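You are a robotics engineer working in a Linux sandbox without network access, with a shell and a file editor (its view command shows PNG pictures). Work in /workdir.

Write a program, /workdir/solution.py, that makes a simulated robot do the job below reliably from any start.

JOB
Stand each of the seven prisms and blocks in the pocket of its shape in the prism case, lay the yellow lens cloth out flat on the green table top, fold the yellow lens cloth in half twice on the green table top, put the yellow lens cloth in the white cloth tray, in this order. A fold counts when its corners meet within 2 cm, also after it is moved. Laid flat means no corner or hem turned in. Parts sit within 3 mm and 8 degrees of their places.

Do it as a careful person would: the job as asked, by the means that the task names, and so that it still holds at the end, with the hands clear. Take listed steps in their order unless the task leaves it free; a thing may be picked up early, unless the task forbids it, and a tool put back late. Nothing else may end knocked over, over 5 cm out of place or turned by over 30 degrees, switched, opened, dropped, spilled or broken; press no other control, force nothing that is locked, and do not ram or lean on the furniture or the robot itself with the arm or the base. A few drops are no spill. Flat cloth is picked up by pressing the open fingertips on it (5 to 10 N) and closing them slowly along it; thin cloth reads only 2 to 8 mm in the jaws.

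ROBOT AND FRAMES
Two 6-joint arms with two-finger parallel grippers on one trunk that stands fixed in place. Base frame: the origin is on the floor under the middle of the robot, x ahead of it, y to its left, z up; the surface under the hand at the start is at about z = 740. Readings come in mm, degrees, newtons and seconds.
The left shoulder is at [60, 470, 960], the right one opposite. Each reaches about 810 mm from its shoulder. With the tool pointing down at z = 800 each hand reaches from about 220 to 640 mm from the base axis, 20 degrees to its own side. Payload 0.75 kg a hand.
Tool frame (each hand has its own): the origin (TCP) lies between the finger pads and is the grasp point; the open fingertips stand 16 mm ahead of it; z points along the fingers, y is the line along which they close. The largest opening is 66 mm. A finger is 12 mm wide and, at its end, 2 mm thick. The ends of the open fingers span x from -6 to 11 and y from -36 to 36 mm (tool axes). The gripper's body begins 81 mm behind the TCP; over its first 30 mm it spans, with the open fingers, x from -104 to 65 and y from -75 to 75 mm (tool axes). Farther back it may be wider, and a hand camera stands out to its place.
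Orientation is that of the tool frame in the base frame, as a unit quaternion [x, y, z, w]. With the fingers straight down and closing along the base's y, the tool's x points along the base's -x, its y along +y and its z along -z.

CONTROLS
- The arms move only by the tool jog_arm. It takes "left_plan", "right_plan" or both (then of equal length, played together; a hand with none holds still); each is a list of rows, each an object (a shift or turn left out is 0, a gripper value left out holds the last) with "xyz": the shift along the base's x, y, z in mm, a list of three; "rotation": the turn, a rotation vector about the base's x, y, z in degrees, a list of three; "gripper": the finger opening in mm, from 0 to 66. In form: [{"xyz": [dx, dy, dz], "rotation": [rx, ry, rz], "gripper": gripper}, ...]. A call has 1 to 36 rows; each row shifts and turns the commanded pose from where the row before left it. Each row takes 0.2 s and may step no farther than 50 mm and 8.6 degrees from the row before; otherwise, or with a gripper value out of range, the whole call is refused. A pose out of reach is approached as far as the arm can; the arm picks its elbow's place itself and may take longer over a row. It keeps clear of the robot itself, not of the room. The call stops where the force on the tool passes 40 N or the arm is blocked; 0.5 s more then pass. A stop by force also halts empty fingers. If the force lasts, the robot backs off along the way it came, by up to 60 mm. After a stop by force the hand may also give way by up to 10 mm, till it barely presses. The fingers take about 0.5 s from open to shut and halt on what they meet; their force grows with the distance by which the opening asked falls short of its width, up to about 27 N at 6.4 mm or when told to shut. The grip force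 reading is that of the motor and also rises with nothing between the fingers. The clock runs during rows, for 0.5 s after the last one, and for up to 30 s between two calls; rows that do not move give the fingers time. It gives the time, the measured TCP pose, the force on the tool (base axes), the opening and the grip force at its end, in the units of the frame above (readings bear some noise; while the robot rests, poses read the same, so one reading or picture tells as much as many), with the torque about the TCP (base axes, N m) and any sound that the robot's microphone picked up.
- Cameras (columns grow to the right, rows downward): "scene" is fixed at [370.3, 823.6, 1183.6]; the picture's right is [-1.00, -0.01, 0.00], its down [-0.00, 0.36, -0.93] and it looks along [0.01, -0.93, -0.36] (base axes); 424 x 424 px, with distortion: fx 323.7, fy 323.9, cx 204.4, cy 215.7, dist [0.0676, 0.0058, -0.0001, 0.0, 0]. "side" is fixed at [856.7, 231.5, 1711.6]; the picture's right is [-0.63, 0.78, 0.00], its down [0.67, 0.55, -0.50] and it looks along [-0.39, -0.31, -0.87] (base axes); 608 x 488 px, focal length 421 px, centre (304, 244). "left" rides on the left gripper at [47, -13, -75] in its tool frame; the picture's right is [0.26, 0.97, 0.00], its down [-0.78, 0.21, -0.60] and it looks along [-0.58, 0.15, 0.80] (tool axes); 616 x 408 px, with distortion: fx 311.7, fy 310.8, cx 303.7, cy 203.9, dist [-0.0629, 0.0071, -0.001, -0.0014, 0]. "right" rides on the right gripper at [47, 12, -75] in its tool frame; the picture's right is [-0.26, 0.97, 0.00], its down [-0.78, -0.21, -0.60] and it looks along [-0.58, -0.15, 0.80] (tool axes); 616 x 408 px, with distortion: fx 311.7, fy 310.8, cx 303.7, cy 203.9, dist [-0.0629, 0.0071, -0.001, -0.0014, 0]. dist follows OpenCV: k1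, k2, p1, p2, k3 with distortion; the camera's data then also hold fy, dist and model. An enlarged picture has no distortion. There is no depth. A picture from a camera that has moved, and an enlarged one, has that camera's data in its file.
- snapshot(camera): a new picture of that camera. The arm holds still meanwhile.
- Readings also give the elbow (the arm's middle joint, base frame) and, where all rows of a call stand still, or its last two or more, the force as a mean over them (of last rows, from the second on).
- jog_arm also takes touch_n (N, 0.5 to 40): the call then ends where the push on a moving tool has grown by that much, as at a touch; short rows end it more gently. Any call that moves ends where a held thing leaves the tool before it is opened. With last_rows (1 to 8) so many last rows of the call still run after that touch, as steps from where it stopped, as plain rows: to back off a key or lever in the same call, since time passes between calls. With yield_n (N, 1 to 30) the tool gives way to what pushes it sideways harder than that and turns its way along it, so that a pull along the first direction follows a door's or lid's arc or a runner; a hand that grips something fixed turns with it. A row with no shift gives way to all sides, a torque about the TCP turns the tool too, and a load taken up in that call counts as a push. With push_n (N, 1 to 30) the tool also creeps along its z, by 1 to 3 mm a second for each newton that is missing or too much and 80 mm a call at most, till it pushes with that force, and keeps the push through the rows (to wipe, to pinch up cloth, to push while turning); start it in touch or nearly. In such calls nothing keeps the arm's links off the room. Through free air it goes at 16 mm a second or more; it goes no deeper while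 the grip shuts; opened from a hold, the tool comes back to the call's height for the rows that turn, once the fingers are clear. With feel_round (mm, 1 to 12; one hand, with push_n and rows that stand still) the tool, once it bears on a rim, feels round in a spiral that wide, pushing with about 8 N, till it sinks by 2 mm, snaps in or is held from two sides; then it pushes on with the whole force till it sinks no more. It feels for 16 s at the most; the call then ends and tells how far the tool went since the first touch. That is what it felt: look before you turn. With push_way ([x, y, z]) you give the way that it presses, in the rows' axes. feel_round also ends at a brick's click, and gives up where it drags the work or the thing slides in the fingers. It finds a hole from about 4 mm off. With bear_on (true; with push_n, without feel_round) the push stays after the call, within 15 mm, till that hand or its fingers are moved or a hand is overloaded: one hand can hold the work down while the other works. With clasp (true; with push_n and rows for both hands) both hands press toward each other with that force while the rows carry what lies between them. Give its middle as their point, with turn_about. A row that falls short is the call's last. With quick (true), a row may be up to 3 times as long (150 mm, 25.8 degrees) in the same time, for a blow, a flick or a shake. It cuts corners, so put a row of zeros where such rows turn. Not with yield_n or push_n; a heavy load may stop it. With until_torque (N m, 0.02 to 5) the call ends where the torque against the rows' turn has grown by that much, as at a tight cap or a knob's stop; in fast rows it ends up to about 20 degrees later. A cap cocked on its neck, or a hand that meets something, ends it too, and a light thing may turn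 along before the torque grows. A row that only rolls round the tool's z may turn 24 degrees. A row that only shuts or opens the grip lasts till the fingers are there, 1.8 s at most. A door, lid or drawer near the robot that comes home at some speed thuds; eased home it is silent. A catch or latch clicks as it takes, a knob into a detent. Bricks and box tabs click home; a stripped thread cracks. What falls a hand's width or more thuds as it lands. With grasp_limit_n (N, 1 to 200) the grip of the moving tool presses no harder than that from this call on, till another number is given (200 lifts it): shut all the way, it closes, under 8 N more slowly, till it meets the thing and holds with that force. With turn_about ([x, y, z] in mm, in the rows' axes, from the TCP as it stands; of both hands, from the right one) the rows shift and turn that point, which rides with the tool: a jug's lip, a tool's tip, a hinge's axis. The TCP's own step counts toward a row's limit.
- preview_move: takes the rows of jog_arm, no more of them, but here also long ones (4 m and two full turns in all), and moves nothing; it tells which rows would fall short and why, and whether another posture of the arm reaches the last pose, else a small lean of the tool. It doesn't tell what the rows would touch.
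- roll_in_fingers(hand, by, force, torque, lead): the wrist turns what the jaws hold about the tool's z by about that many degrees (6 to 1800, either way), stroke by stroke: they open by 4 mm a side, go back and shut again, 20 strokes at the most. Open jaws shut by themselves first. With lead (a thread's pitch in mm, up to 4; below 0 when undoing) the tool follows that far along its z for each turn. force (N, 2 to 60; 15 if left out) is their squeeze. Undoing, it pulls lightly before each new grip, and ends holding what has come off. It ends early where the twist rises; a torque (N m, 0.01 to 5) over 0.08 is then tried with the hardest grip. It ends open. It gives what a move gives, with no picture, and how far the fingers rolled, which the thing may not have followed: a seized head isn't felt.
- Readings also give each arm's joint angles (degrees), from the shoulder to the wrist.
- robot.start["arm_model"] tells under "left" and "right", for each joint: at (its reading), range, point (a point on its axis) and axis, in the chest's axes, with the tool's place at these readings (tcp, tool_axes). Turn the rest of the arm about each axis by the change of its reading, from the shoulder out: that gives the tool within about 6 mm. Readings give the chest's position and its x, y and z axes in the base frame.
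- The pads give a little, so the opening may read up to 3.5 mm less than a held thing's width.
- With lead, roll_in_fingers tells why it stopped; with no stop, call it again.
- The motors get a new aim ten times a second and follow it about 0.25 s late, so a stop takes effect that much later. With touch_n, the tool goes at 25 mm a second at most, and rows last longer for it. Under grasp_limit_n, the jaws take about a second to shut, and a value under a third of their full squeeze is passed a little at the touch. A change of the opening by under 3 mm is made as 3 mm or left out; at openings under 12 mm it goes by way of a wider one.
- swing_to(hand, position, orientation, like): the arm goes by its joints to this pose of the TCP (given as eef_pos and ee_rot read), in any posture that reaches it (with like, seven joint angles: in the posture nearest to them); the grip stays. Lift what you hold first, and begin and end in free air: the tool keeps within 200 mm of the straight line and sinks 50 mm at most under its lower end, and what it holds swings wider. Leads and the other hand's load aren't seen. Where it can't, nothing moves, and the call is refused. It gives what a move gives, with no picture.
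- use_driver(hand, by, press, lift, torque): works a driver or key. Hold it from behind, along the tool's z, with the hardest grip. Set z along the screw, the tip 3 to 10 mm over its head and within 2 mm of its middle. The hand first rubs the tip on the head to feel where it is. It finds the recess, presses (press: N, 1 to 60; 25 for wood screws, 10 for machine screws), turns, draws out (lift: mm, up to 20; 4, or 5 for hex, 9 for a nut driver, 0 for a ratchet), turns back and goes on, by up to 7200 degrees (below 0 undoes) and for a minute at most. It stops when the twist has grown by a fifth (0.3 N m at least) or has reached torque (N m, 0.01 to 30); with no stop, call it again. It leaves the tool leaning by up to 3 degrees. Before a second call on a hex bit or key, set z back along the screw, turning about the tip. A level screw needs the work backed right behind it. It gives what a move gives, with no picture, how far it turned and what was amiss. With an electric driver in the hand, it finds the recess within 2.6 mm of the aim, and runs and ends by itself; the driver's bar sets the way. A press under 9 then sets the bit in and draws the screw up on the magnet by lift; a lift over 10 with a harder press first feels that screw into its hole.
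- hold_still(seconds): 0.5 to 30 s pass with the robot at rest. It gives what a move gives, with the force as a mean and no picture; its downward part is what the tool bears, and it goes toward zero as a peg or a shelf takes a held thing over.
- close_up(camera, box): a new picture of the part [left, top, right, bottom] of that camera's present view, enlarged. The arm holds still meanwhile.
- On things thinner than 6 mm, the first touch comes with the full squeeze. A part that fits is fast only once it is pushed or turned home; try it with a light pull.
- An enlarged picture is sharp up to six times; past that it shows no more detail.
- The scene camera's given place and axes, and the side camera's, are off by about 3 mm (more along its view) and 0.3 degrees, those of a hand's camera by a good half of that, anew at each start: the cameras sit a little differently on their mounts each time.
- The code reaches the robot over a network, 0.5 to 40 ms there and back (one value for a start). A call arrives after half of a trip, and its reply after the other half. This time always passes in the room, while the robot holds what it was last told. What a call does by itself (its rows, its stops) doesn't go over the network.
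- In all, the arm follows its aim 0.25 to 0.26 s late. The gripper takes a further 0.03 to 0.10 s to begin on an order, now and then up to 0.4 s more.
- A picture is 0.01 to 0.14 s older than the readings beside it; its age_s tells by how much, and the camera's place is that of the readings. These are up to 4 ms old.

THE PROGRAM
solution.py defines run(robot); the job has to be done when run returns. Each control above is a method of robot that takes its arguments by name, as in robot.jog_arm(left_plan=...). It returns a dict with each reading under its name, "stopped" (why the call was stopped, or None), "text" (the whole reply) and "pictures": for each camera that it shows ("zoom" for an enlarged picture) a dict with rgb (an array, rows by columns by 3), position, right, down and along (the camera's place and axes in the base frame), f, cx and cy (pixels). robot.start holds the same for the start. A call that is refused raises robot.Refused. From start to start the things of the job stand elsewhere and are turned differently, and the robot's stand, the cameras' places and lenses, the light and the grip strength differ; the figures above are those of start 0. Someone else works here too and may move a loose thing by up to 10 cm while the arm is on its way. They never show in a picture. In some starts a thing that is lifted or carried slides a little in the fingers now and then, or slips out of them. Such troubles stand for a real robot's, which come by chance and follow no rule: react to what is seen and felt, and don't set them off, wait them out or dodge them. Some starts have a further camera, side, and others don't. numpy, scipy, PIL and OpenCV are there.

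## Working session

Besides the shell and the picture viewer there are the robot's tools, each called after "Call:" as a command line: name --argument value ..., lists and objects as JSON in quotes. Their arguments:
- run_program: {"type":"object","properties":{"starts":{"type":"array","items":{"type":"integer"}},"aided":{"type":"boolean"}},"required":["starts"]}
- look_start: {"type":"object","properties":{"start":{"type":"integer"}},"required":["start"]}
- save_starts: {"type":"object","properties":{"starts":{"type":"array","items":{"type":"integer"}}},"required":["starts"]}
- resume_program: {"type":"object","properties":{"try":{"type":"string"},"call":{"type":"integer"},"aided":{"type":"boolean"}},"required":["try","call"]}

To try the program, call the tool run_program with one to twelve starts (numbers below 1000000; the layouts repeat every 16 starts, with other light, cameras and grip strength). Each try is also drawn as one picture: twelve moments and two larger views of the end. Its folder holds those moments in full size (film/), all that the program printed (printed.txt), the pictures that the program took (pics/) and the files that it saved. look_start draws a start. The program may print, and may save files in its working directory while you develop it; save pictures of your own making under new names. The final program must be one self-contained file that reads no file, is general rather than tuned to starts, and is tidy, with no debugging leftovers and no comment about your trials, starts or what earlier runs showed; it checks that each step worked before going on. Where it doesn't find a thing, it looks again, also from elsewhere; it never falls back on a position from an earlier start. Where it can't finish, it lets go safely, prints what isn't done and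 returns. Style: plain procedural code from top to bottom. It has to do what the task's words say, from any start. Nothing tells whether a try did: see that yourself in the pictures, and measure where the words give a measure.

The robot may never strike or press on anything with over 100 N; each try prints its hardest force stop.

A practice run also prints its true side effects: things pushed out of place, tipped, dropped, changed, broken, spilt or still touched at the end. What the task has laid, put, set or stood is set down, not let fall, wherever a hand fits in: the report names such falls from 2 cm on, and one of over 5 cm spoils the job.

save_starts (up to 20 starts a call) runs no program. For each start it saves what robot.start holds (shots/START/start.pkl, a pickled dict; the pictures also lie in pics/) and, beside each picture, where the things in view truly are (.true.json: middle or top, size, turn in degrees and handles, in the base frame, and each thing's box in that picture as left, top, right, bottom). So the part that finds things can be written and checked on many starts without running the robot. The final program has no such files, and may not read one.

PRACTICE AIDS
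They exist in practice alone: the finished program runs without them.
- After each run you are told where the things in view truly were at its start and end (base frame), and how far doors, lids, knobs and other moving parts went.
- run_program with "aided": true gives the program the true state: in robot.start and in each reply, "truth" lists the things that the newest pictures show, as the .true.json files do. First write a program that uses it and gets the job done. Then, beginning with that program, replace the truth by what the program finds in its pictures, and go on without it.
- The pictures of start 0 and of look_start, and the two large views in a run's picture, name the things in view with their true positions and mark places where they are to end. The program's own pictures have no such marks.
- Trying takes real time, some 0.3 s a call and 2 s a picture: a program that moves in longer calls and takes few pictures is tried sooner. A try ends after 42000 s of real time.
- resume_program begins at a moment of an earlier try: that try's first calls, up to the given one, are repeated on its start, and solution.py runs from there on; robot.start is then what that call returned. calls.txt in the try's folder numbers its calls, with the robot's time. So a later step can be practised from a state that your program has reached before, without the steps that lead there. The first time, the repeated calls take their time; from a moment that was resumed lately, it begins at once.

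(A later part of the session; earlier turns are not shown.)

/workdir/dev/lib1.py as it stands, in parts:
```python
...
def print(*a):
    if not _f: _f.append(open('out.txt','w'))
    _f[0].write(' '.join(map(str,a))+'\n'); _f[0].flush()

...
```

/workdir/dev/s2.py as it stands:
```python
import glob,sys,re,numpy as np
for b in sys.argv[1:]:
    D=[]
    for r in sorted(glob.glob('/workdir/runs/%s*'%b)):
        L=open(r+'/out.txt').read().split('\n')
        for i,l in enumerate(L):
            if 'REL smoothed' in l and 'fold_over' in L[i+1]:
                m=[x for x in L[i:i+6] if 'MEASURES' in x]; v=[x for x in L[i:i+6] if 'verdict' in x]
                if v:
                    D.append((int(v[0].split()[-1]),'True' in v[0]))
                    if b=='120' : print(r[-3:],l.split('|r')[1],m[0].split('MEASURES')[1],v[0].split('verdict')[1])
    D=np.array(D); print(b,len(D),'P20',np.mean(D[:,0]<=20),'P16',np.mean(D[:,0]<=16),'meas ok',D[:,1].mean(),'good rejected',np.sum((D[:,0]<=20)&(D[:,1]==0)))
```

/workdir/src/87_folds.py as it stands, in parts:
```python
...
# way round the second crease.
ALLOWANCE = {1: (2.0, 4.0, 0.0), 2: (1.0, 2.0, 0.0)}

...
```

Call:
run_program --starts '[178,179,180,181,182,183,184,185,186,187,188,189]' --aided true

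```text
start 178: the program ran to its end; ended at 1804 s after 879 calls; force stops 1, the hardest at 54 N; side effects: optics tray was pushed out of place; picture: runs/121_start178/film.png
truly, at the start (base frame, mm): prism case middle [595.0, 148.0, 749.0], turned 59.0 degrees; triangular prism middle [310.0, 96.0, 761.0], turned 166.0 degrees; half round block middle [312.0, 303.0, 761.0], turned 87.0 degrees; right angle prism middle [392.0, 304.0, 761.0], turned 145.0 degrees; oblong block middle [308.0, 196.0, 761.0], turned -10.0 degrees; round rod lens middle [400.0, 104.0, 761.0], turned -106.0 degrees; splitter cube middle [359.0, 234.0, 761.0], turned 96.0 degrees; trapezoid prism middle [388.0, 161.0, 761.0], turned 113.0 degrees; yellow lens cloth middle [555.0, -416.0, 763.0], its own corners [[520.0, -325.0, 741.0], [560.0, -422.0, 740.0], [642.0, -512.0, 741.0], [488.0, -449.0, 762.0]], 21% lying open; green table top top [635.0, 150.0, 740.0], turned -90.0 degrees; white cloth tray inside top [369.0, -392.0, 743.0], turned -79.0 degrees; black pad middle [340.0, 201.0, 743.0], turned -90.0 degrees; white cloth tray middle [369.0, -392.0, 752.0], turned -79.0 degrees
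truly, at the end (base frame, mm): prism case middle [595.0, 148.0, 749.0], turned 59.0 degrees; triangular prism middle [310.0, 96.0, 761.0], turned 166.0 degrees; half round block middle [312.0, 303.0, 761.0], turned 87.0 degrees; right angle prism middle [392.0, 304.0, 761.0], turned 145.0 degrees; oblong block middle [308.0, 196.0, 761.0], turned -10.0 degrees; round rod lens middle [400.0, 104.0, 761.0], turned -106.0 degrees; splitter cube middle [359.0, 234.0, 761.0], turned 96.0 degrees; trapezoid prism middle [388.0, 161.0, 761.0], turned 113.0 degrees; yellow lens cloth middle [521.0, -103.0, 745.0], its own corners [[574.0, -182.0, 754.0], [581.0, -161.0, 755.0], [578.0, -155.0, 741.0], [568.0, -184.0, 748.0]], 25% lying open; green table top top [635.0, 150.0, 740.0], turned -90.0 degrees; white cloth tray inside top [386.0, -576.0, 743.0], turned -79.0 degrees; white cloth tray middle [386.0, -576.0, 752.0], turned -79.0 degrees; black pad middle [340.0, 201.0, 743.0], turned -90.0 degrees; blue t-shirt middle [587.0, 723.0, 784.0], its own corners (two of the hem, then the upper outer ends) [[493.0, 714.0, 743.0], [597.0, 741.0, 742.0], [506.0, 594.0, 752.0], [518.0, 782.0, 741.0]], the middle of its top edge [697.0, 690.0, 745.0], 12% lying open
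Not done: folding the cloth twice with its corners meeting
Not done: putting the cloth in the tray

start 179: the program ran to its end; ended at 1724 s after 829 calls; force stops 0; side effects: optics tray was pushed out of place; picture: runs/121_start179/film.png
truly, at the start (base frame, mm): prism case middle [592.0, 361.0, 749.0], turned 171.0 degrees; triangular prism middle [308.0, 332.0, 761.0], turned -164.0 degrees; half round block middle [306.0, 475.0, 761.0], turned -98.0 degrees; right angle prism middle [383.0, 513.0, 761.0], turned -52.0 degrees; oblong block middle [303.0, 395.0, 761.0], turned -10.0 degrees; round rod lens middle [385.0, 339.0, 761.0], turned 2.0 degrees; splitter cube middle [365.0, 428.0, 761.0], turned -70.0 degrees; trapezoid prism middle [410.0, 398.0, 757.0], turned -96.0 degrees; yellow lens cloth middle [576.0, -270.0, 758.0], its own corners [[520.0, -188.0, 741.0], [578.0, -225.0, 741.0], [643.0, -383.0, 741.0], [527.0, -318.0, 741.0]], 24% lying open; green table top top [635.0, 350.0, 740.0], turned -90.0 degrees; white cloth tray inside top [384.0, -163.0, 743.0], turned -104.0 degrees; white cloth tray middle [384.0, -163.0, 752.0], turned -104.0 degrees; black pad middle [335.0, 400.0, 743.0], turned -90.0 degrees
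truly, at the end (base frame, mm): prism case middle [592.0, 361.0, 749.0], turned 171.0 degrees; triangular prism middle [308.0, 332.0, 761.0], turned -164.0 degrees; half round block middle [306.0, 475.0, 761.0], turned -98.0 degrees; right angle prism middle [383.0, 513.0, 761.0], turned -52.0 degrees; oblong block middle [303.0, 395.0, 761.0], turned -10.0 degrees; round rod lens middle [385.0, 339.0, 761.0], turned 2.0 degrees; splitter cube middle [365.0, 428.0, 761.0], turned -70.0 degrees; trapezoid prism middle [410.0, 398.0, 757.0], turned -96.0 degrees; yellow lens cloth middle [414.0, -100.0, 743.0], its own corners [[560.0, -161.0, 741.0], [265.0, -161.0, 749.0], [281.0, -171.0, 741.0], [555.0, -171.0, 749.0]], 50% lying open; green table top top [635.0, 350.0, 740.0], turned -90.0 degrees; white cloth tray inside top [361.0, -423.0, 743.0], turned -105.0 degrees; white cloth tray middle [361.0, -423.0, 752.0], turned -105.0 degrees; black pad middle [335.0, 400.0, 743.0], turned -90.0 degrees
Not done: folding the cloth twice with its corners meeting
Not done: putting the cloth in the tray

start 180: the program ran to its end; ended at 1545 s after 786 calls; force stops 0; side effects: optics tray was pushed out of place; picture: runs/121_start180/film.png
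truly, at the start (base frame, mm): prism case middle [584.0, 200.0, 749.0], turned -50.0 degrees; triangular prism middle [313.0, 132.0, 761.0], turned -165.0 degrees; half round block middle [294.0, 276.0, 761.0], turned -88.0 degrees; right angle prism middle [357.0, 328.0, 761.0], turned -38.0 degrees; oblong block middle [303.0, 211.0, 761.0], turned -8.0 degrees; round rod lens middle [381.0, 122.0, 761.0], turned -80.0 degrees; splitter cube middle [359.0, 240.0, 761.0], turned -60.0 degrees; trapezoid prism middle [370.0, 178.0, 761.0], turned -92.0 degrees; yellow lens cloth middle [596.0, -466.0, 757.0], its own corners [[605.0, -364.0, 743.0], [602.0, -464.0, 741.0], [629.0, -601.0, 741.0], [539.0, -517.0, 753.0]], 22% lying open; green table top top [635.0, 150.0, 740.0], turned -90.0 degrees; white cloth tray inside top [385.0, -420.0, 743.0], turned -83.0 degrees; black pad middle [334.0, 207.0, 743.0], turned -80.0 degrees; white cloth tray middle [385.0, -420.0, 752.0], turned -83.0 degrees
truly, at the end (base frame, mm): prism case middle [586.0, 201.0, 749.0], turned -49.0 degrees; triangular prism middle [313.0, 132.0, 761.0], turned -165.0 degrees; half round block middle [294.0, 276.0, 761.0], turned -88.0 degrees; right angle prism middle [357.0, 328.0, 761.0], turned -38.0 degrees; oblong block middle [303.0, 211.0, 761.0], turned -8.0 degrees; round rod lens middle [381.0, 122.0, 761.0], turned -80.0 degrees; splitter cube middle [359.0, 240.0, 761.0], turned -60.0 degrees; trapezoid prism middle [370.0, 178.0, 761.0], turned -92.0 degrees; yellow lens cloth middle [525.0, -103.0, 744.0], its own corners [[586.0, -171.0, 752.0], [581.0, -173.0, 748.0], [601.0, -154.0, 743.0], [604.0, -148.0, 741.0]], 26% lying open; green table top top [635.0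, 150.0, 740.0], turned -90.0 degrees; white cloth tray inside top [393.0, -534.0, 743.0], turned -83.0 degrees; white cloth tray middle [393.0, -534.0, 752.0], turned -83.0 degrees; black pad middle [334.0, 207.0, 743.0], turned -80.0 degrees; blue t-shirt middle [587.0, 722.0, 784.0], its own corners (two of the hem, then the upper outer ends) [[493.0, 714.0, 743.0], [598.0, 741.0, 742.0], [507.0, 593.0, 752.0], [518.0, 782.0, 741.0]], the middle of its top edge [698.0, 690.0, 745.0], 12% lying open
Not done: putting the cloth in the tray

start 181: the program ran to its end; ended at 1568 s after 782 calls; force stops 1, the hardest at 51 N; side effects: optics tray was pushed out of place; picture: runs/121_start181/film.png
truly, at the start (base frame, mm): prism case middle [574.0, 342.0, 749.0], turned 96.0 degrees; triangular prism middle [302.0, 299.0, 761.0], turned -59.0 degrees; half round block middle [306.0, 475.0, 761.0], turned -98.0 degrees; right angle prism middle [348.0, 544.0, 758.0], turned 105.0 degrees; oblong block middle [300.0, 366.0, 761.0], turned -161.0 degrees; round rod lens middle [375.0, 251.0, 753.0], turned -180.0 degrees; splitter cube middle [413.0, 430.0, 758.0], turned -81.0 degrees; trapezoid prism middle [366.0, 344.0, 761.0], turned -5.0 degrees; yellow lens cloth middle [595.0, -211.0, 760.0], its own corners [[570.0, -127.0, 741.0], [598.0, -207.0, 740.0], [661.0, -331.0, 741.0], [571.0, -242.0, 765.0]], 19% lying open; green table top top [635.0, 350.0, 740.0], turned -90.0 degrees; white cloth tray inside top [394.0, -195.0, 743.0], turned -98.0 degrees; white cloth tray middle [394.0, -195.0, 752.0], turned -98.0 degrees; black pad middle [335.0, 400.0, 743.0], turned -90.0 degrees
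truly, at the end (base frame, mm): prism case middle [574.0, 342.0, 749.0], turned 96.0 degrees; triangular prism middle [302.0, 299.0, 761.0], turned -59.0 degrees; half round block middle [306.0, 475.0, 761.0], turned -98.0 degrees; right angle prism middle [348.0, 544.0, 758.0], turned 105.0 degrees; oblong block middle [300.0, 366.0, 761.0], turned -161.0 degrees; round rod lens middle [375.0, 251.0, 753.0], turned -180.0 degrees; splitter cube middle [413.0, 430.0, 758.0], turned -81.0 degrees; trapezoid prism middle [366.0, 344.0, 761.0], turned -5.0 degrees; yellow lens cloth middle [518.0, -93.0, 744.0], its own corners [[583.0, -152.0, 753.0], [586.0, -145.0, 741.0], [594.0, -153.0, 745.0], [595.0, -150.0, 751.0]], 27% lying open; green table top top [635.0, 350.0, 740.0], turned -90.0 degrees; white cloth tray inside top [380.0, -436.0, 743.0], turned -99.0 degrees; white cloth tray middle [380.0, -436.0, 752.0], turned -99.0 degrees; black pad middle [335.0, 400.0, 743.0], turned -90.0 degrees
Not done: folding the cloth twice with its corners meeting
Not done: putting the cloth in the tray

start 182: the program ran to its end; ended at 1884 s after 970 calls; force stops 0; side effects: optics tray was pushed out of place; picture: runs/121_start182/film.png
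truly, at the start (base frame, mm): prism case middle [564.0, 422.0, 749.0], turned 102.0 degrees; triangular prism middle [302.0, 303.0, 761.0], turned -25.0 degrees; half round block middle [307.0, 475.0, 761.0], turned -98.0 degrees; right angle prism middle [384.0, 506.0, 761.0], turned -7.0 degrees; oblong block middle [303.0, 395.0, 761.0], turned -10.0 degrees; round rod lens middle [394.0, 250.0, 755.0], turned 120.0 degrees; splitter cube middle [365.0, 428.0, 761.0], turned -70.0 degrees; trapezoid prism middle [387.0, 361.0, 761.0], turned -44.0 degrees; yellow lens cloth middle [612.0, -292.0, 757.0], its own corners [[560.0, -193.0, 741.0], [636.0, -259.0, 741.0], [694.0, -429.0, 741.0], [573.0, -268.0, 763.0]], 22% lying open; green table top top [635.0, 350.0, 740.0], turned -90.0 degrees; white cloth tray inside top [380.0, -208.0, 743.0], turned -76.0 degrees; black pad middle [335.0, 400.0, 743.0], turned -90.0 degrees; white cloth tray middle [380.0, -208.0, 752.0], turned -76.0 degrees
truly, at the end (base frame, mm): prism case middle [564.0, 422.0, 749.0], turned 102.0 degrees; triangular prism middle [302.0, 303.0, 761.0], turned -25.0 degrees; half round block middle [307.0, 475.0, 761.0], turned -98.0 degrees; right angle prism middle [384.0, 506.0, 761.0], turned -7.0 degrees; oblong block middle [303.0, 395.0, 761.0], turned -10.0 degrees; round rod lens middle [394.0, 250.0, 755.0], turned 120.0 degrees; splitter cube middle [365.0, 428.0, 761.0], turned -70.0 degrees; trapezoid prism middle [387.0, 361.0, 761.0], turned -44.0 degrees; yellow lens cloth middle [492.0, -116.0, 744.0], its own corners [[570.0, -168.0, 745.0], [568.0, -163.0, 743.0], [567.0, -167.0, 760.0], [570.0, -167.0, 746.0]], 26% lying open; green table top top [635.0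, 350.0, 740.0], turned -90.0 degrees; white cloth tray inside top [400.0, -423.0, 743.0], turned -76.0 degrees; black pad middle [335.0, 400.0, 743.0], turned -90.0 degrees; white cloth tray middle [400.0, -423.0, 752.0], turned -76.0 degrees
Not done: putting the cloth in the tray

start 183: the program ran to its end; ended at 1912 s after 941 calls; force stops 0; side effects: optics tray was pushed out of place; picture: runs/121_start183/film.png
truly, at the start (base frame, mm): prism case middle [563.0, 272.0, 749.0], turned 98.0 degrees; triangular prism middle [318.0, 314.0, 761.0], turned -59.0 degrees; half round block middle [296.0, 469.0, 761.0], turned -92.0 degrees; right angle prism middle [358.0, 486.0, 761.0], turned -74.0 degrees; oblong block middle [300.0, 374.0, 761.0], turned -44.0 degrees; round rod lens middle [384.0, 281.0, 761.0], turned 101.0 degrees; splitter cube middle [359.0, 429.0, 761.0], turned -64.0 degrees; trapezoid prism middle [365.0, 367.0, 761.0], turned -96.0 degrees; yellow lens cloth middle [584.0, -218.0, 763.0], its own corners [[542.0, -127.0, 741.0], [592.0, -215.0, 740.0], [653.0, -335.0, 741.0], [535.0, -246.0, 741.0]], 20% lying open; green table top top [635.0, 350.0, 740.0], turned -90.0 degrees; white cloth tray inside top [376.0, -202.0, 743.0], turned -100.0 degrees; black pad middle [332.0, 398.0, 743.0], turned -84.0 degrees; white cloth tray middle [376.0, -202.0, 752.0], turned -100.0 degrees
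truly, at the end (base frame, mm): prism case middle [563.0, 272.0, 749.0], turned 98.0 degrees; triangular prism middle [318.0, 314.0, 761.0], turned -59.0 degrees; half round block middle [296.0, 469.0, 761.0], turned -92.0 degrees; right angle prism middle [358.0, 486.0, 761.0], turned -74.0 degrees; oblong block middle [300.0, 374.0, 761.0], turned -44.0 degrees; round rod lens middle [384.0, 281.0, 761.0], turned 101.0 degrees; splitter cube middle [359.0, 429.0, 761.0], turned -64.0 degrees; trapezoid prism middle [365.0, 367.0, 761.0], turned -96.0 degrees; yellow lens cloth middle [409.0, -97.0, 742.0], its own corners [[551.0, -167.0, 741.0], [260.0, -158.0, 745.0], [270.0, -169.0, 746.0], [558.0, -161.0, 748.0]], 51% lying open; green table top top [635.0, 350.0, 740.0], turned -90.0 degrees; white cloth tray inside top [358.0, -505.0, 743.0], turned -99.0 degrees; white cloth tray middle [358.0, -505.0, 752.0], turned -99.0 degrees; black pad middle [332.0, 398.0, 743.0], turned -84.0 degrees
Not done: folding the cloth twice with its corners meeting
Not done: putting the cloth in the tray

start 184: the program ran to its end; ended at 1995 s after 995 calls; force stops 0; side effects: optics tray was pushed out of place; picture: runs/121_start184/film.png
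truly, at the start (base frame, mm): prism case middle [551.0, 356.0, 749.0], turned 96.0 degrees; triangular prism middle [317.0, 320.0, 761.0], turned -65.0 degrees; half round block middle [310.0, 477.0, 761.0], turned -98.0 degrees; right angle prism middle [404.0, 532.0, 760.0], turned 130.0 degrees; oblong block middle [307.0, 397.0, 761.0], turned -10.0 degrees; round rod lens middle [372.0, 311.0, 761.0], turned -90.0 degrees; splitter cube middle [373.0, 450.0, 761.0], turned 51.0 degrees; trapezoid prism middle [385.0, 394.0, 761.0], turned -141.0 degrees; yellow lens cloth middle [596.0, -279.0, 757.0], its own corners [[603.0, -200.0, 741.0], [620.0, -272.0, 741.0], [589.0, -413.0, 742.0], [564.0, -297.0, 766.0]], 19% lying open; green table top top [635.0, 350.0, 740.0], turned -90.0 degrees; white cloth tray inside top [393.0, -221.0, 743.0], turned -102.0 degrees; white cloth tray middle [393.0, -221.0, 752.0], turned -102.0 degrees; black pad middle [339.0, 403.0, 743.0], turned -90.0 degrees
truly, at the end (base frame, mm): prism case middle [551.0, 356.0, 749.0], turned 96.0 degrees; triangular prism middle [317.0, 320.0, 761.0], turned -65.0 degrees; half round block middle [310.0, 477.0, 761.0], turned -98.0 degrees; right angle prism middle [404.0, 532.0, 760.0], turned 130.0 degrees; oblong block middle [307.0, 397.0, 761.0], turned -10.0 degrees; round rod lens middle [372.0, 311.0, 761.0], turned -90.0 degrees; splitter cube middle [373.0, 450.0, 761.0], turned 51.0 degrees; trapezoid prism middle [385.0, 394.0, 761.0], turned -141.0 degrees; yellow lens cloth middle [502.0, -104.0, 744.0], its own corners [[583.0, -151.0, 744.0], [580.0, -154.0, 744.0], [574.0, -163.0, 753.0], [582.0, -154.0, 752.0]], 27% lying open; green table top top [635.0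, 350.0, 740.0], turned -90.0 degrees; white cloth tray inside top [375.0, -423.0, 743.0], turned -104.0 degrees; white cloth tray middle [375.0, -423.0, 752.0], turned -104.0 degrees; black pad middle [339.0, 403.0, 743.0], turned -90.0 degrees
Not done: putting the cloth in the tray

start 185: the program ran to its end; ended at 2077 s after 1050 calls; force stops 0; side effects: optics tray was pushed out of place; picture: runs/121_start185/film.png
truly, at the start (base frame, mm): prism case middle [569.0, 392.0, 749.0], turned -59.0 degrees; triangular prism middle [315.0, 281.0, 761.0], turned 114.0 degrees; half round block middle [309.0, 476.0, 761.0], turned -99.0 degrees; right angle prism middle [373.0, 485.0, 761.0], turned -81.0 degrees; oblong block middle [304.0, 396.0, 761.0], turned -11.0 degrees; round rod lens middle [386.0, 279.0, 761.0], turned 14.0 degrees; splitter cube middle [367.0, 428.0, 761.0], turned -71.0 degrees; trapezoid prism middle [366.0, 366.0, 761.0], turned -103.0 degrees; yellow lens cloth middle [656.0, -263.0, 757.0], its own corners [[602.0, -205.0, 741.0], [672.0, -231.0, 741.0], [726.0, -388.0, 741.0], [670.0, -214.0, 746.0]], 20% lying open; green table top top [635.0, 350.0, 740.0], turned -90.0 degrees; white cloth tray inside top [387.0, -147.0, 743.0], turned -72.0 degrees; white cloth tray middle [387.0, -147.0, 752.0], turned -72.0 degrees; black pad middle [336.0, 401.0, 743.0], turned -91.0 degrees
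truly, at the end (base frame, mm): prism case middle [569.0, 392.0, 749.0], turned -59.0 degrees; triangular prism middle [315.0, 281.0, 761.0], turned 114.0 degrees; half round block middle [309.0, 476.0, 761.0], turned -99.0 degrees; right angle prism middle [373.0, 485.0, 761.0], turned -81.0 degrees; oblong block middle [304.0, 396.0, 761.0], turned -11.0 degrees; round rod lens middle [386.0, 279.0, 761.0], turned 14.0 degrees; splitter cube middle [367.0, 428.0, 761.0], turned -71.0 degrees; trapezoid prism middle [366.0, 366.0, 761.0], turned -103.0 degrees; yellow lens cloth middle [507.0, -83.0, 744.0], its own corners [[570.0, -141.0, 762.0], [571.0, -139.0, 756.0], [573.0, -148.0, 743.0], [577.0, -130.0, 741.0]], 26% lying open; green table top top [635.0, 350.0, 740.0], turned -90.0 degrees; white cloth tray inside top [431.0, -439.0, 743.0], turned -67.0 degrees; black pad middle [336.0, 401.0, 743.0], turned -91.0 degrees; white cloth tray middle [431.0, -439.0, 752.0], turned -67.0 degrees
Not done: putting the cloth in the tray

start 186: the program ran to its end; ended at 1858 s after 945 calls; force stops 1, the hardest at 51 N; side effects: optics tray was pushed out of place; picture: runs/121_start186/film.png
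truly, at the start (base frame, mm): prism case middle [564.0, 441.0, 749.0], turned -11.0 degrees; triangular prism middle [309.0, 318.0, 761.0], turned -66.0 degrees; half round block middle [307.0, 475.0, 761.0], turned -99.0 degrees; right angle prism middle [371.0, 484.0, 761.0], turned -81.0 degrees; oblong block middle [302.0, 396.0, 761.0], turned -11.0 degrees; round rod lens middle [354.0, 380.0, 761.0], turned -103.0 degrees; splitter cube middle [364.0, 427.0, 761.0], turned -71.0 degrees; trapezoid prism middle [489.0, 299.0, 755.0], turned -176.0 degrees; yellow lens cloth middle [583.0, -275.0, 758.0], its own corners [[530.0, -202.0, 741.0], [605.0, -255.0, 740.0], [648.0, -397.0, 741.0], [555.0, -252.0, 778.0]], 20% lying open; green table top top [635.0, 350.0, 740.0], turned -90.0 degrees; white cloth tray inside top [370.0, -211.0, 743.0], turned -83.0 degrees; black pad middle [334.0, 400.0, 743.0], turned -91.0 degrees; white cloth tray middle [370.0, -211.0, 752.0], turned -83.0 degrees
truly, at the end (base frame, mm): prism case middle [564.0, 441.0, 749.0], turned -11.0 degrees; triangular prism middle [309.0, 318.0, 761.0], turned -66.0 degrees; half round block middle [307.0, 475.0, 761.0], turned -99.0 degrees; right angle prism middle [371.0, 484.0, 761.0], turned -81.0 degrees; oblong block middle [302.0, 396.0, 761.0], turned -11.0 degrees; round rod lens middle [354.0, 380.0, 761.0], turned -103.0 degrees; splitter cube middle [364.0, 427.0, 761.0], turned -71.0 degrees; trapezoid prism middle [489.0, 299.0, 755.0], turned -176.0 degrees; yellow lens cloth middle [435.0, 4.0, 742.0], its own corners [[568.0, 147.0, 751.0], [293.0, 133.0, 741.0], [296.0, -152.0, 741.0], [588.0, -128.0, 746.0]], 98% lying open; green table top top [635.0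, 350.0, 740.0], turned -90.0 degrees; white cloth tray inside top [387.0, -413.0, 743.0], turned -83.0 degrees; white cloth tray middle [387.0, -413.0, 752.0], turned -83.0 degrees; black pad middle [334.0, 400.0, 743.0], turned -91.0 degrees
EXC ck']>LIMIT+100 and world.get('phase')=='spread': raise RuntimeError('time')
                                                                              ^^^^^^^^^^^^^^^^^^^^^^^^^^
RuntimeError: time

start 187: the program ran to its end; ended at 1830 s after 890 calls; force stops 0; side effects: optics tray was pushed out of place; picture: runs/121_start187/film.png
truly, at the start (base frame, mm): prism case middle [568.0, 323.0, 749.0], turned -115.0 degrees; triangular prism middle [318.0, 260.0, 757.0], turned 97.0 degrees; half round block middle [306.0, 475.0, 761.0], turned -98.0 degrees; right angle prism middle [366.0, 510.0, 761.0], turned 63.0 degrees; oblong block middle [303.0, 395.0, 761.0], turned -10.0 degrees; round rod lens middle [379.0, 250.0, 753.0], turned 177.0 degrees; splitter cube middle [365.0, 428.0, 761.0], turned -70.0 degrees; trapezoid prism middle [415.0, 336.0, 755.0], turned 85.0 degrees; yellow lens cloth middle [562.0, -284.0, 757.0], its own corners [[526.0, -193.0, 741.0], [595.0, -265.0, 741.0], [654.0, -407.0, 741.0], [544.0, -254.0, 787.0]], 21% lying open; green table top top [635.0, 350.0, 740.0], turned -90.0 degrees; white cloth tray inside top [387.0, -244.0, 743.0], turned -76.0 degrees; white cloth tray middle [387.0, -244.0, 752.0], turned -76.0 degrees; black pad middle [335.0, 400.0, 743.0], turned -90.0 degrees
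truly, at the end (base frame, mm): prism case middle [568.0, 323.0, 749.0], turned -115.0 degrees; triangular prism middle [318.0, 260.0, 757.0], turned 97.0 degrees; half round block middle [306.0, 475.0, 761.0], turned -98.0 degrees; right angle prism middle [366.0, 510.0, 761.0], turned 63.0 degrees; oblong block middle [303.0, 395.0, 761.0], turned -10.0 degrees; round rod lens middle [379.0, 250.0, 753.0], turned 177.0 degrees; splitter cube middle [365.0, 428.0, 761.0], turned -70.0 degrees; trapezoid prism middle [415.0, 336.0, 755.0], turned 85.0 degrees; yellow lens cloth middle [407.0, -100.0, 743.0], its own corners [[279.0, -175.0, 746.0], [553.0, -157.0, 745.0], [539.0, -173.0, 743.0], [278.0, -176.0, 746.0]], 49% lying open; green table top top [635.0, 350.0, 740.0], turned -90.0 degrees; white cloth tray inside top [414.0, -467.0, 743.0], turned -76.0 degrees; white cloth tray middle [414.0, -467.0, 752.0], turned -76.0 degrees; black pad middle [335.0, 400.0, 743.0], turned -90.0 degrees
Not done: folding the cloth twice with its corners meeting
Not done: putting the cloth in the tray

start 188: the program ran to its end; ended at 1782 s after 889 calls; force stops 0; side effects: optics tray was pushed out of place; picture: runs/121_start188/film.png
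truly, at the start (base frame, mm): prism case middle [587.0, 369.0, 749.0], turned -179.0 degrees; triangular prism middle [310.0, 313.0, 761.0], turned -63.0 degrees; half round block middle [300.0, 470.0, 761.0], turned -96.0 degrees; right angle prism middle [359.0, 538.0, 758.0], turned 113.0 degrees; oblong block middle [295.0, 407.0, 761.0], turned -81.0 degrees; round rod lens middle [365.0, 305.0, 761.0], turned -88.0 degrees; splitter cube middle [360.0, 425.0, 761.0], turned -68.0 degrees; trapezoid prism middle [361.0, 363.0, 761.0], turned -100.0 degrees; yellow lens cloth middle [609.0, -305.0, 758.0], its own corners [[552.0, -225.0, 741.0], [629.0, -269.0, 741.0], [699.0, -425.0, 741.0], [553.0, -307.0, 763.0]], 22% lying open; green table top top [635.0, 350.0, 740.0], turned -90.0 degrees; white cloth tray inside top [359.0, -247.0, 743.0], turned -84.0 degrees; black pad middle [331.0, 396.0, 743.0], turned -88.0 degrees; white cloth tray middle [359.0, -247.0, 752.0], turned -84.0 degrees
truly, at the end (base frame, mm): prism case middle [587.0, 369.0, 749.0], turned -179.0 degrees; triangular prism middle [310.0, 313.0, 761.0], turned -63.0 degrees; half round block middle [300.0, 470.0, 761.0], turned -96.0 degrees; right angle prism middle [359.0, 538.0, 758.0], turned 113.0 degrees; oblong block middle [295.0, 407.0, 761.0], turned -81.0 degrees; round rod lens middle [365.0, 305.0, 761.0], turned -88.0 degrees; splitter cube middle [360.0, 425.0, 761.0], turned -68.0 degrees; trapezoid prism middle [361.0, 363.0, 761.0], turned -100.0 degrees; yellow lens cloth middle [413.0, -94.0, 743.0], its own corners [[281.0, -165.0, 752.0], [267.0, -162.0, 743.0], [556.0, -157.0, 747.0], [558.0, -150.0, 750.0]], 46% lying open; green table top top [635.0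, 350.0, 740.0], turned -90.0 degrees; white cloth tray inside top [374.0, -419.0, 743.0], turned -83.0 degrees; white cloth tray middle [374.0, -419.0, 752.0], turned -83.0 degrees; black pad middle [331.0, 396.0, 743.0], turned -88.0 degrees
Not done: folding the cloth twice with its corners meeting
Not done: putting the cloth in the tray

start 189: the program ran to its end; ended at 1616 s after 821 calls; force stops 0; side effects: optics tray was pushed out of place; picture: runs/121_start189/film.png
truly, at the start (base frame, mm): prism case middle [589.0, 407.0, 749.0], turned 28.0 degrees; triangular prism middle [302.0, 316.0, 761.0], turned -66.0 degrees; half round block middle [298.0, 473.0, 761.0], turned -99.0 degrees; right angle prism middle [359.0, 509.0, 761.0], turned -39.0 degrees; oblong block middle [294.0, 393.0, 761.0], turned -11.0 degrees; round rod lens middle [385.0, 257.0, 758.0], turned -56.0 degrees; splitter cube middle [365.0, 435.0, 761.0], turned -95.0 degrees; trapezoid prism middle [375.0, 337.0, 761.0], turned -167.0 degrees; yellow lens cloth middle [611.0, -298.0, 755.0], its own corners [[575.0, -217.0, 741.0], [640.0, -278.0, 741.0], [683.0, -424.0, 741.0], [572.0, -355.0, 741.0]], 22% lying open; green table top top [635.0, 350.0, 740.0], turned -90.0 degrees; white cloth tray inside top [368.0, -220.0, 743.0], turned -85.0 degrees; black pad middle [326.0, 398.0, 743.0], turned -91.0 degrees; white cloth tray middle [368.0, -220.0, 752.0], turned -85.0 degrees
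truly, at the end (base frame, mm): prism case middle [589.0, 407.0, 749.0], turned 28.0 degrees; triangular prism middle [302.0, 316.0, 761.0], turned -66.0 degrees; half round block middle [298.0, 473.0, 761.0], turned -99.0 degrees; right angle prism middle [359.0, 509.0, 761.0], turned -39.0 degrees; oblong block middle [294.0, 393.0, 761.0], turned -11.0 degrees; round rod lens middle [385.0, 257.0, 758.0], turned -56.0 degrees; splitter cube middle [365.0, 435.0, 761.0], turned -95.0 degrees; trapezoid prism middle [375.0, 337.0, 761.0], turned -167.0 degrees; yellow lens cloth middle [405.0, -98.0, 743.0], its own corners [[550.0, -145.0, 741.0], [544.0, -162.0, 749.0], [262.0, -183.0, 741.0], [264.0, -164.0, 748.0]], 50% lying open; green table top top [635.0, 350.0, 740.0], turned -90.0 degrees; white cloth tray inside top [381.0, -421.0, 743.0], turned -84.0 degrees; white cloth tray middle [381.0, -421.0, 752.0], turned -84.0 degrees; black pad middle [326.0, 398.0, 743.0], turned -91.0 degrees
Not done: folding the cloth twice with its corners meeting
Not done: putting the cloth in the tray
```

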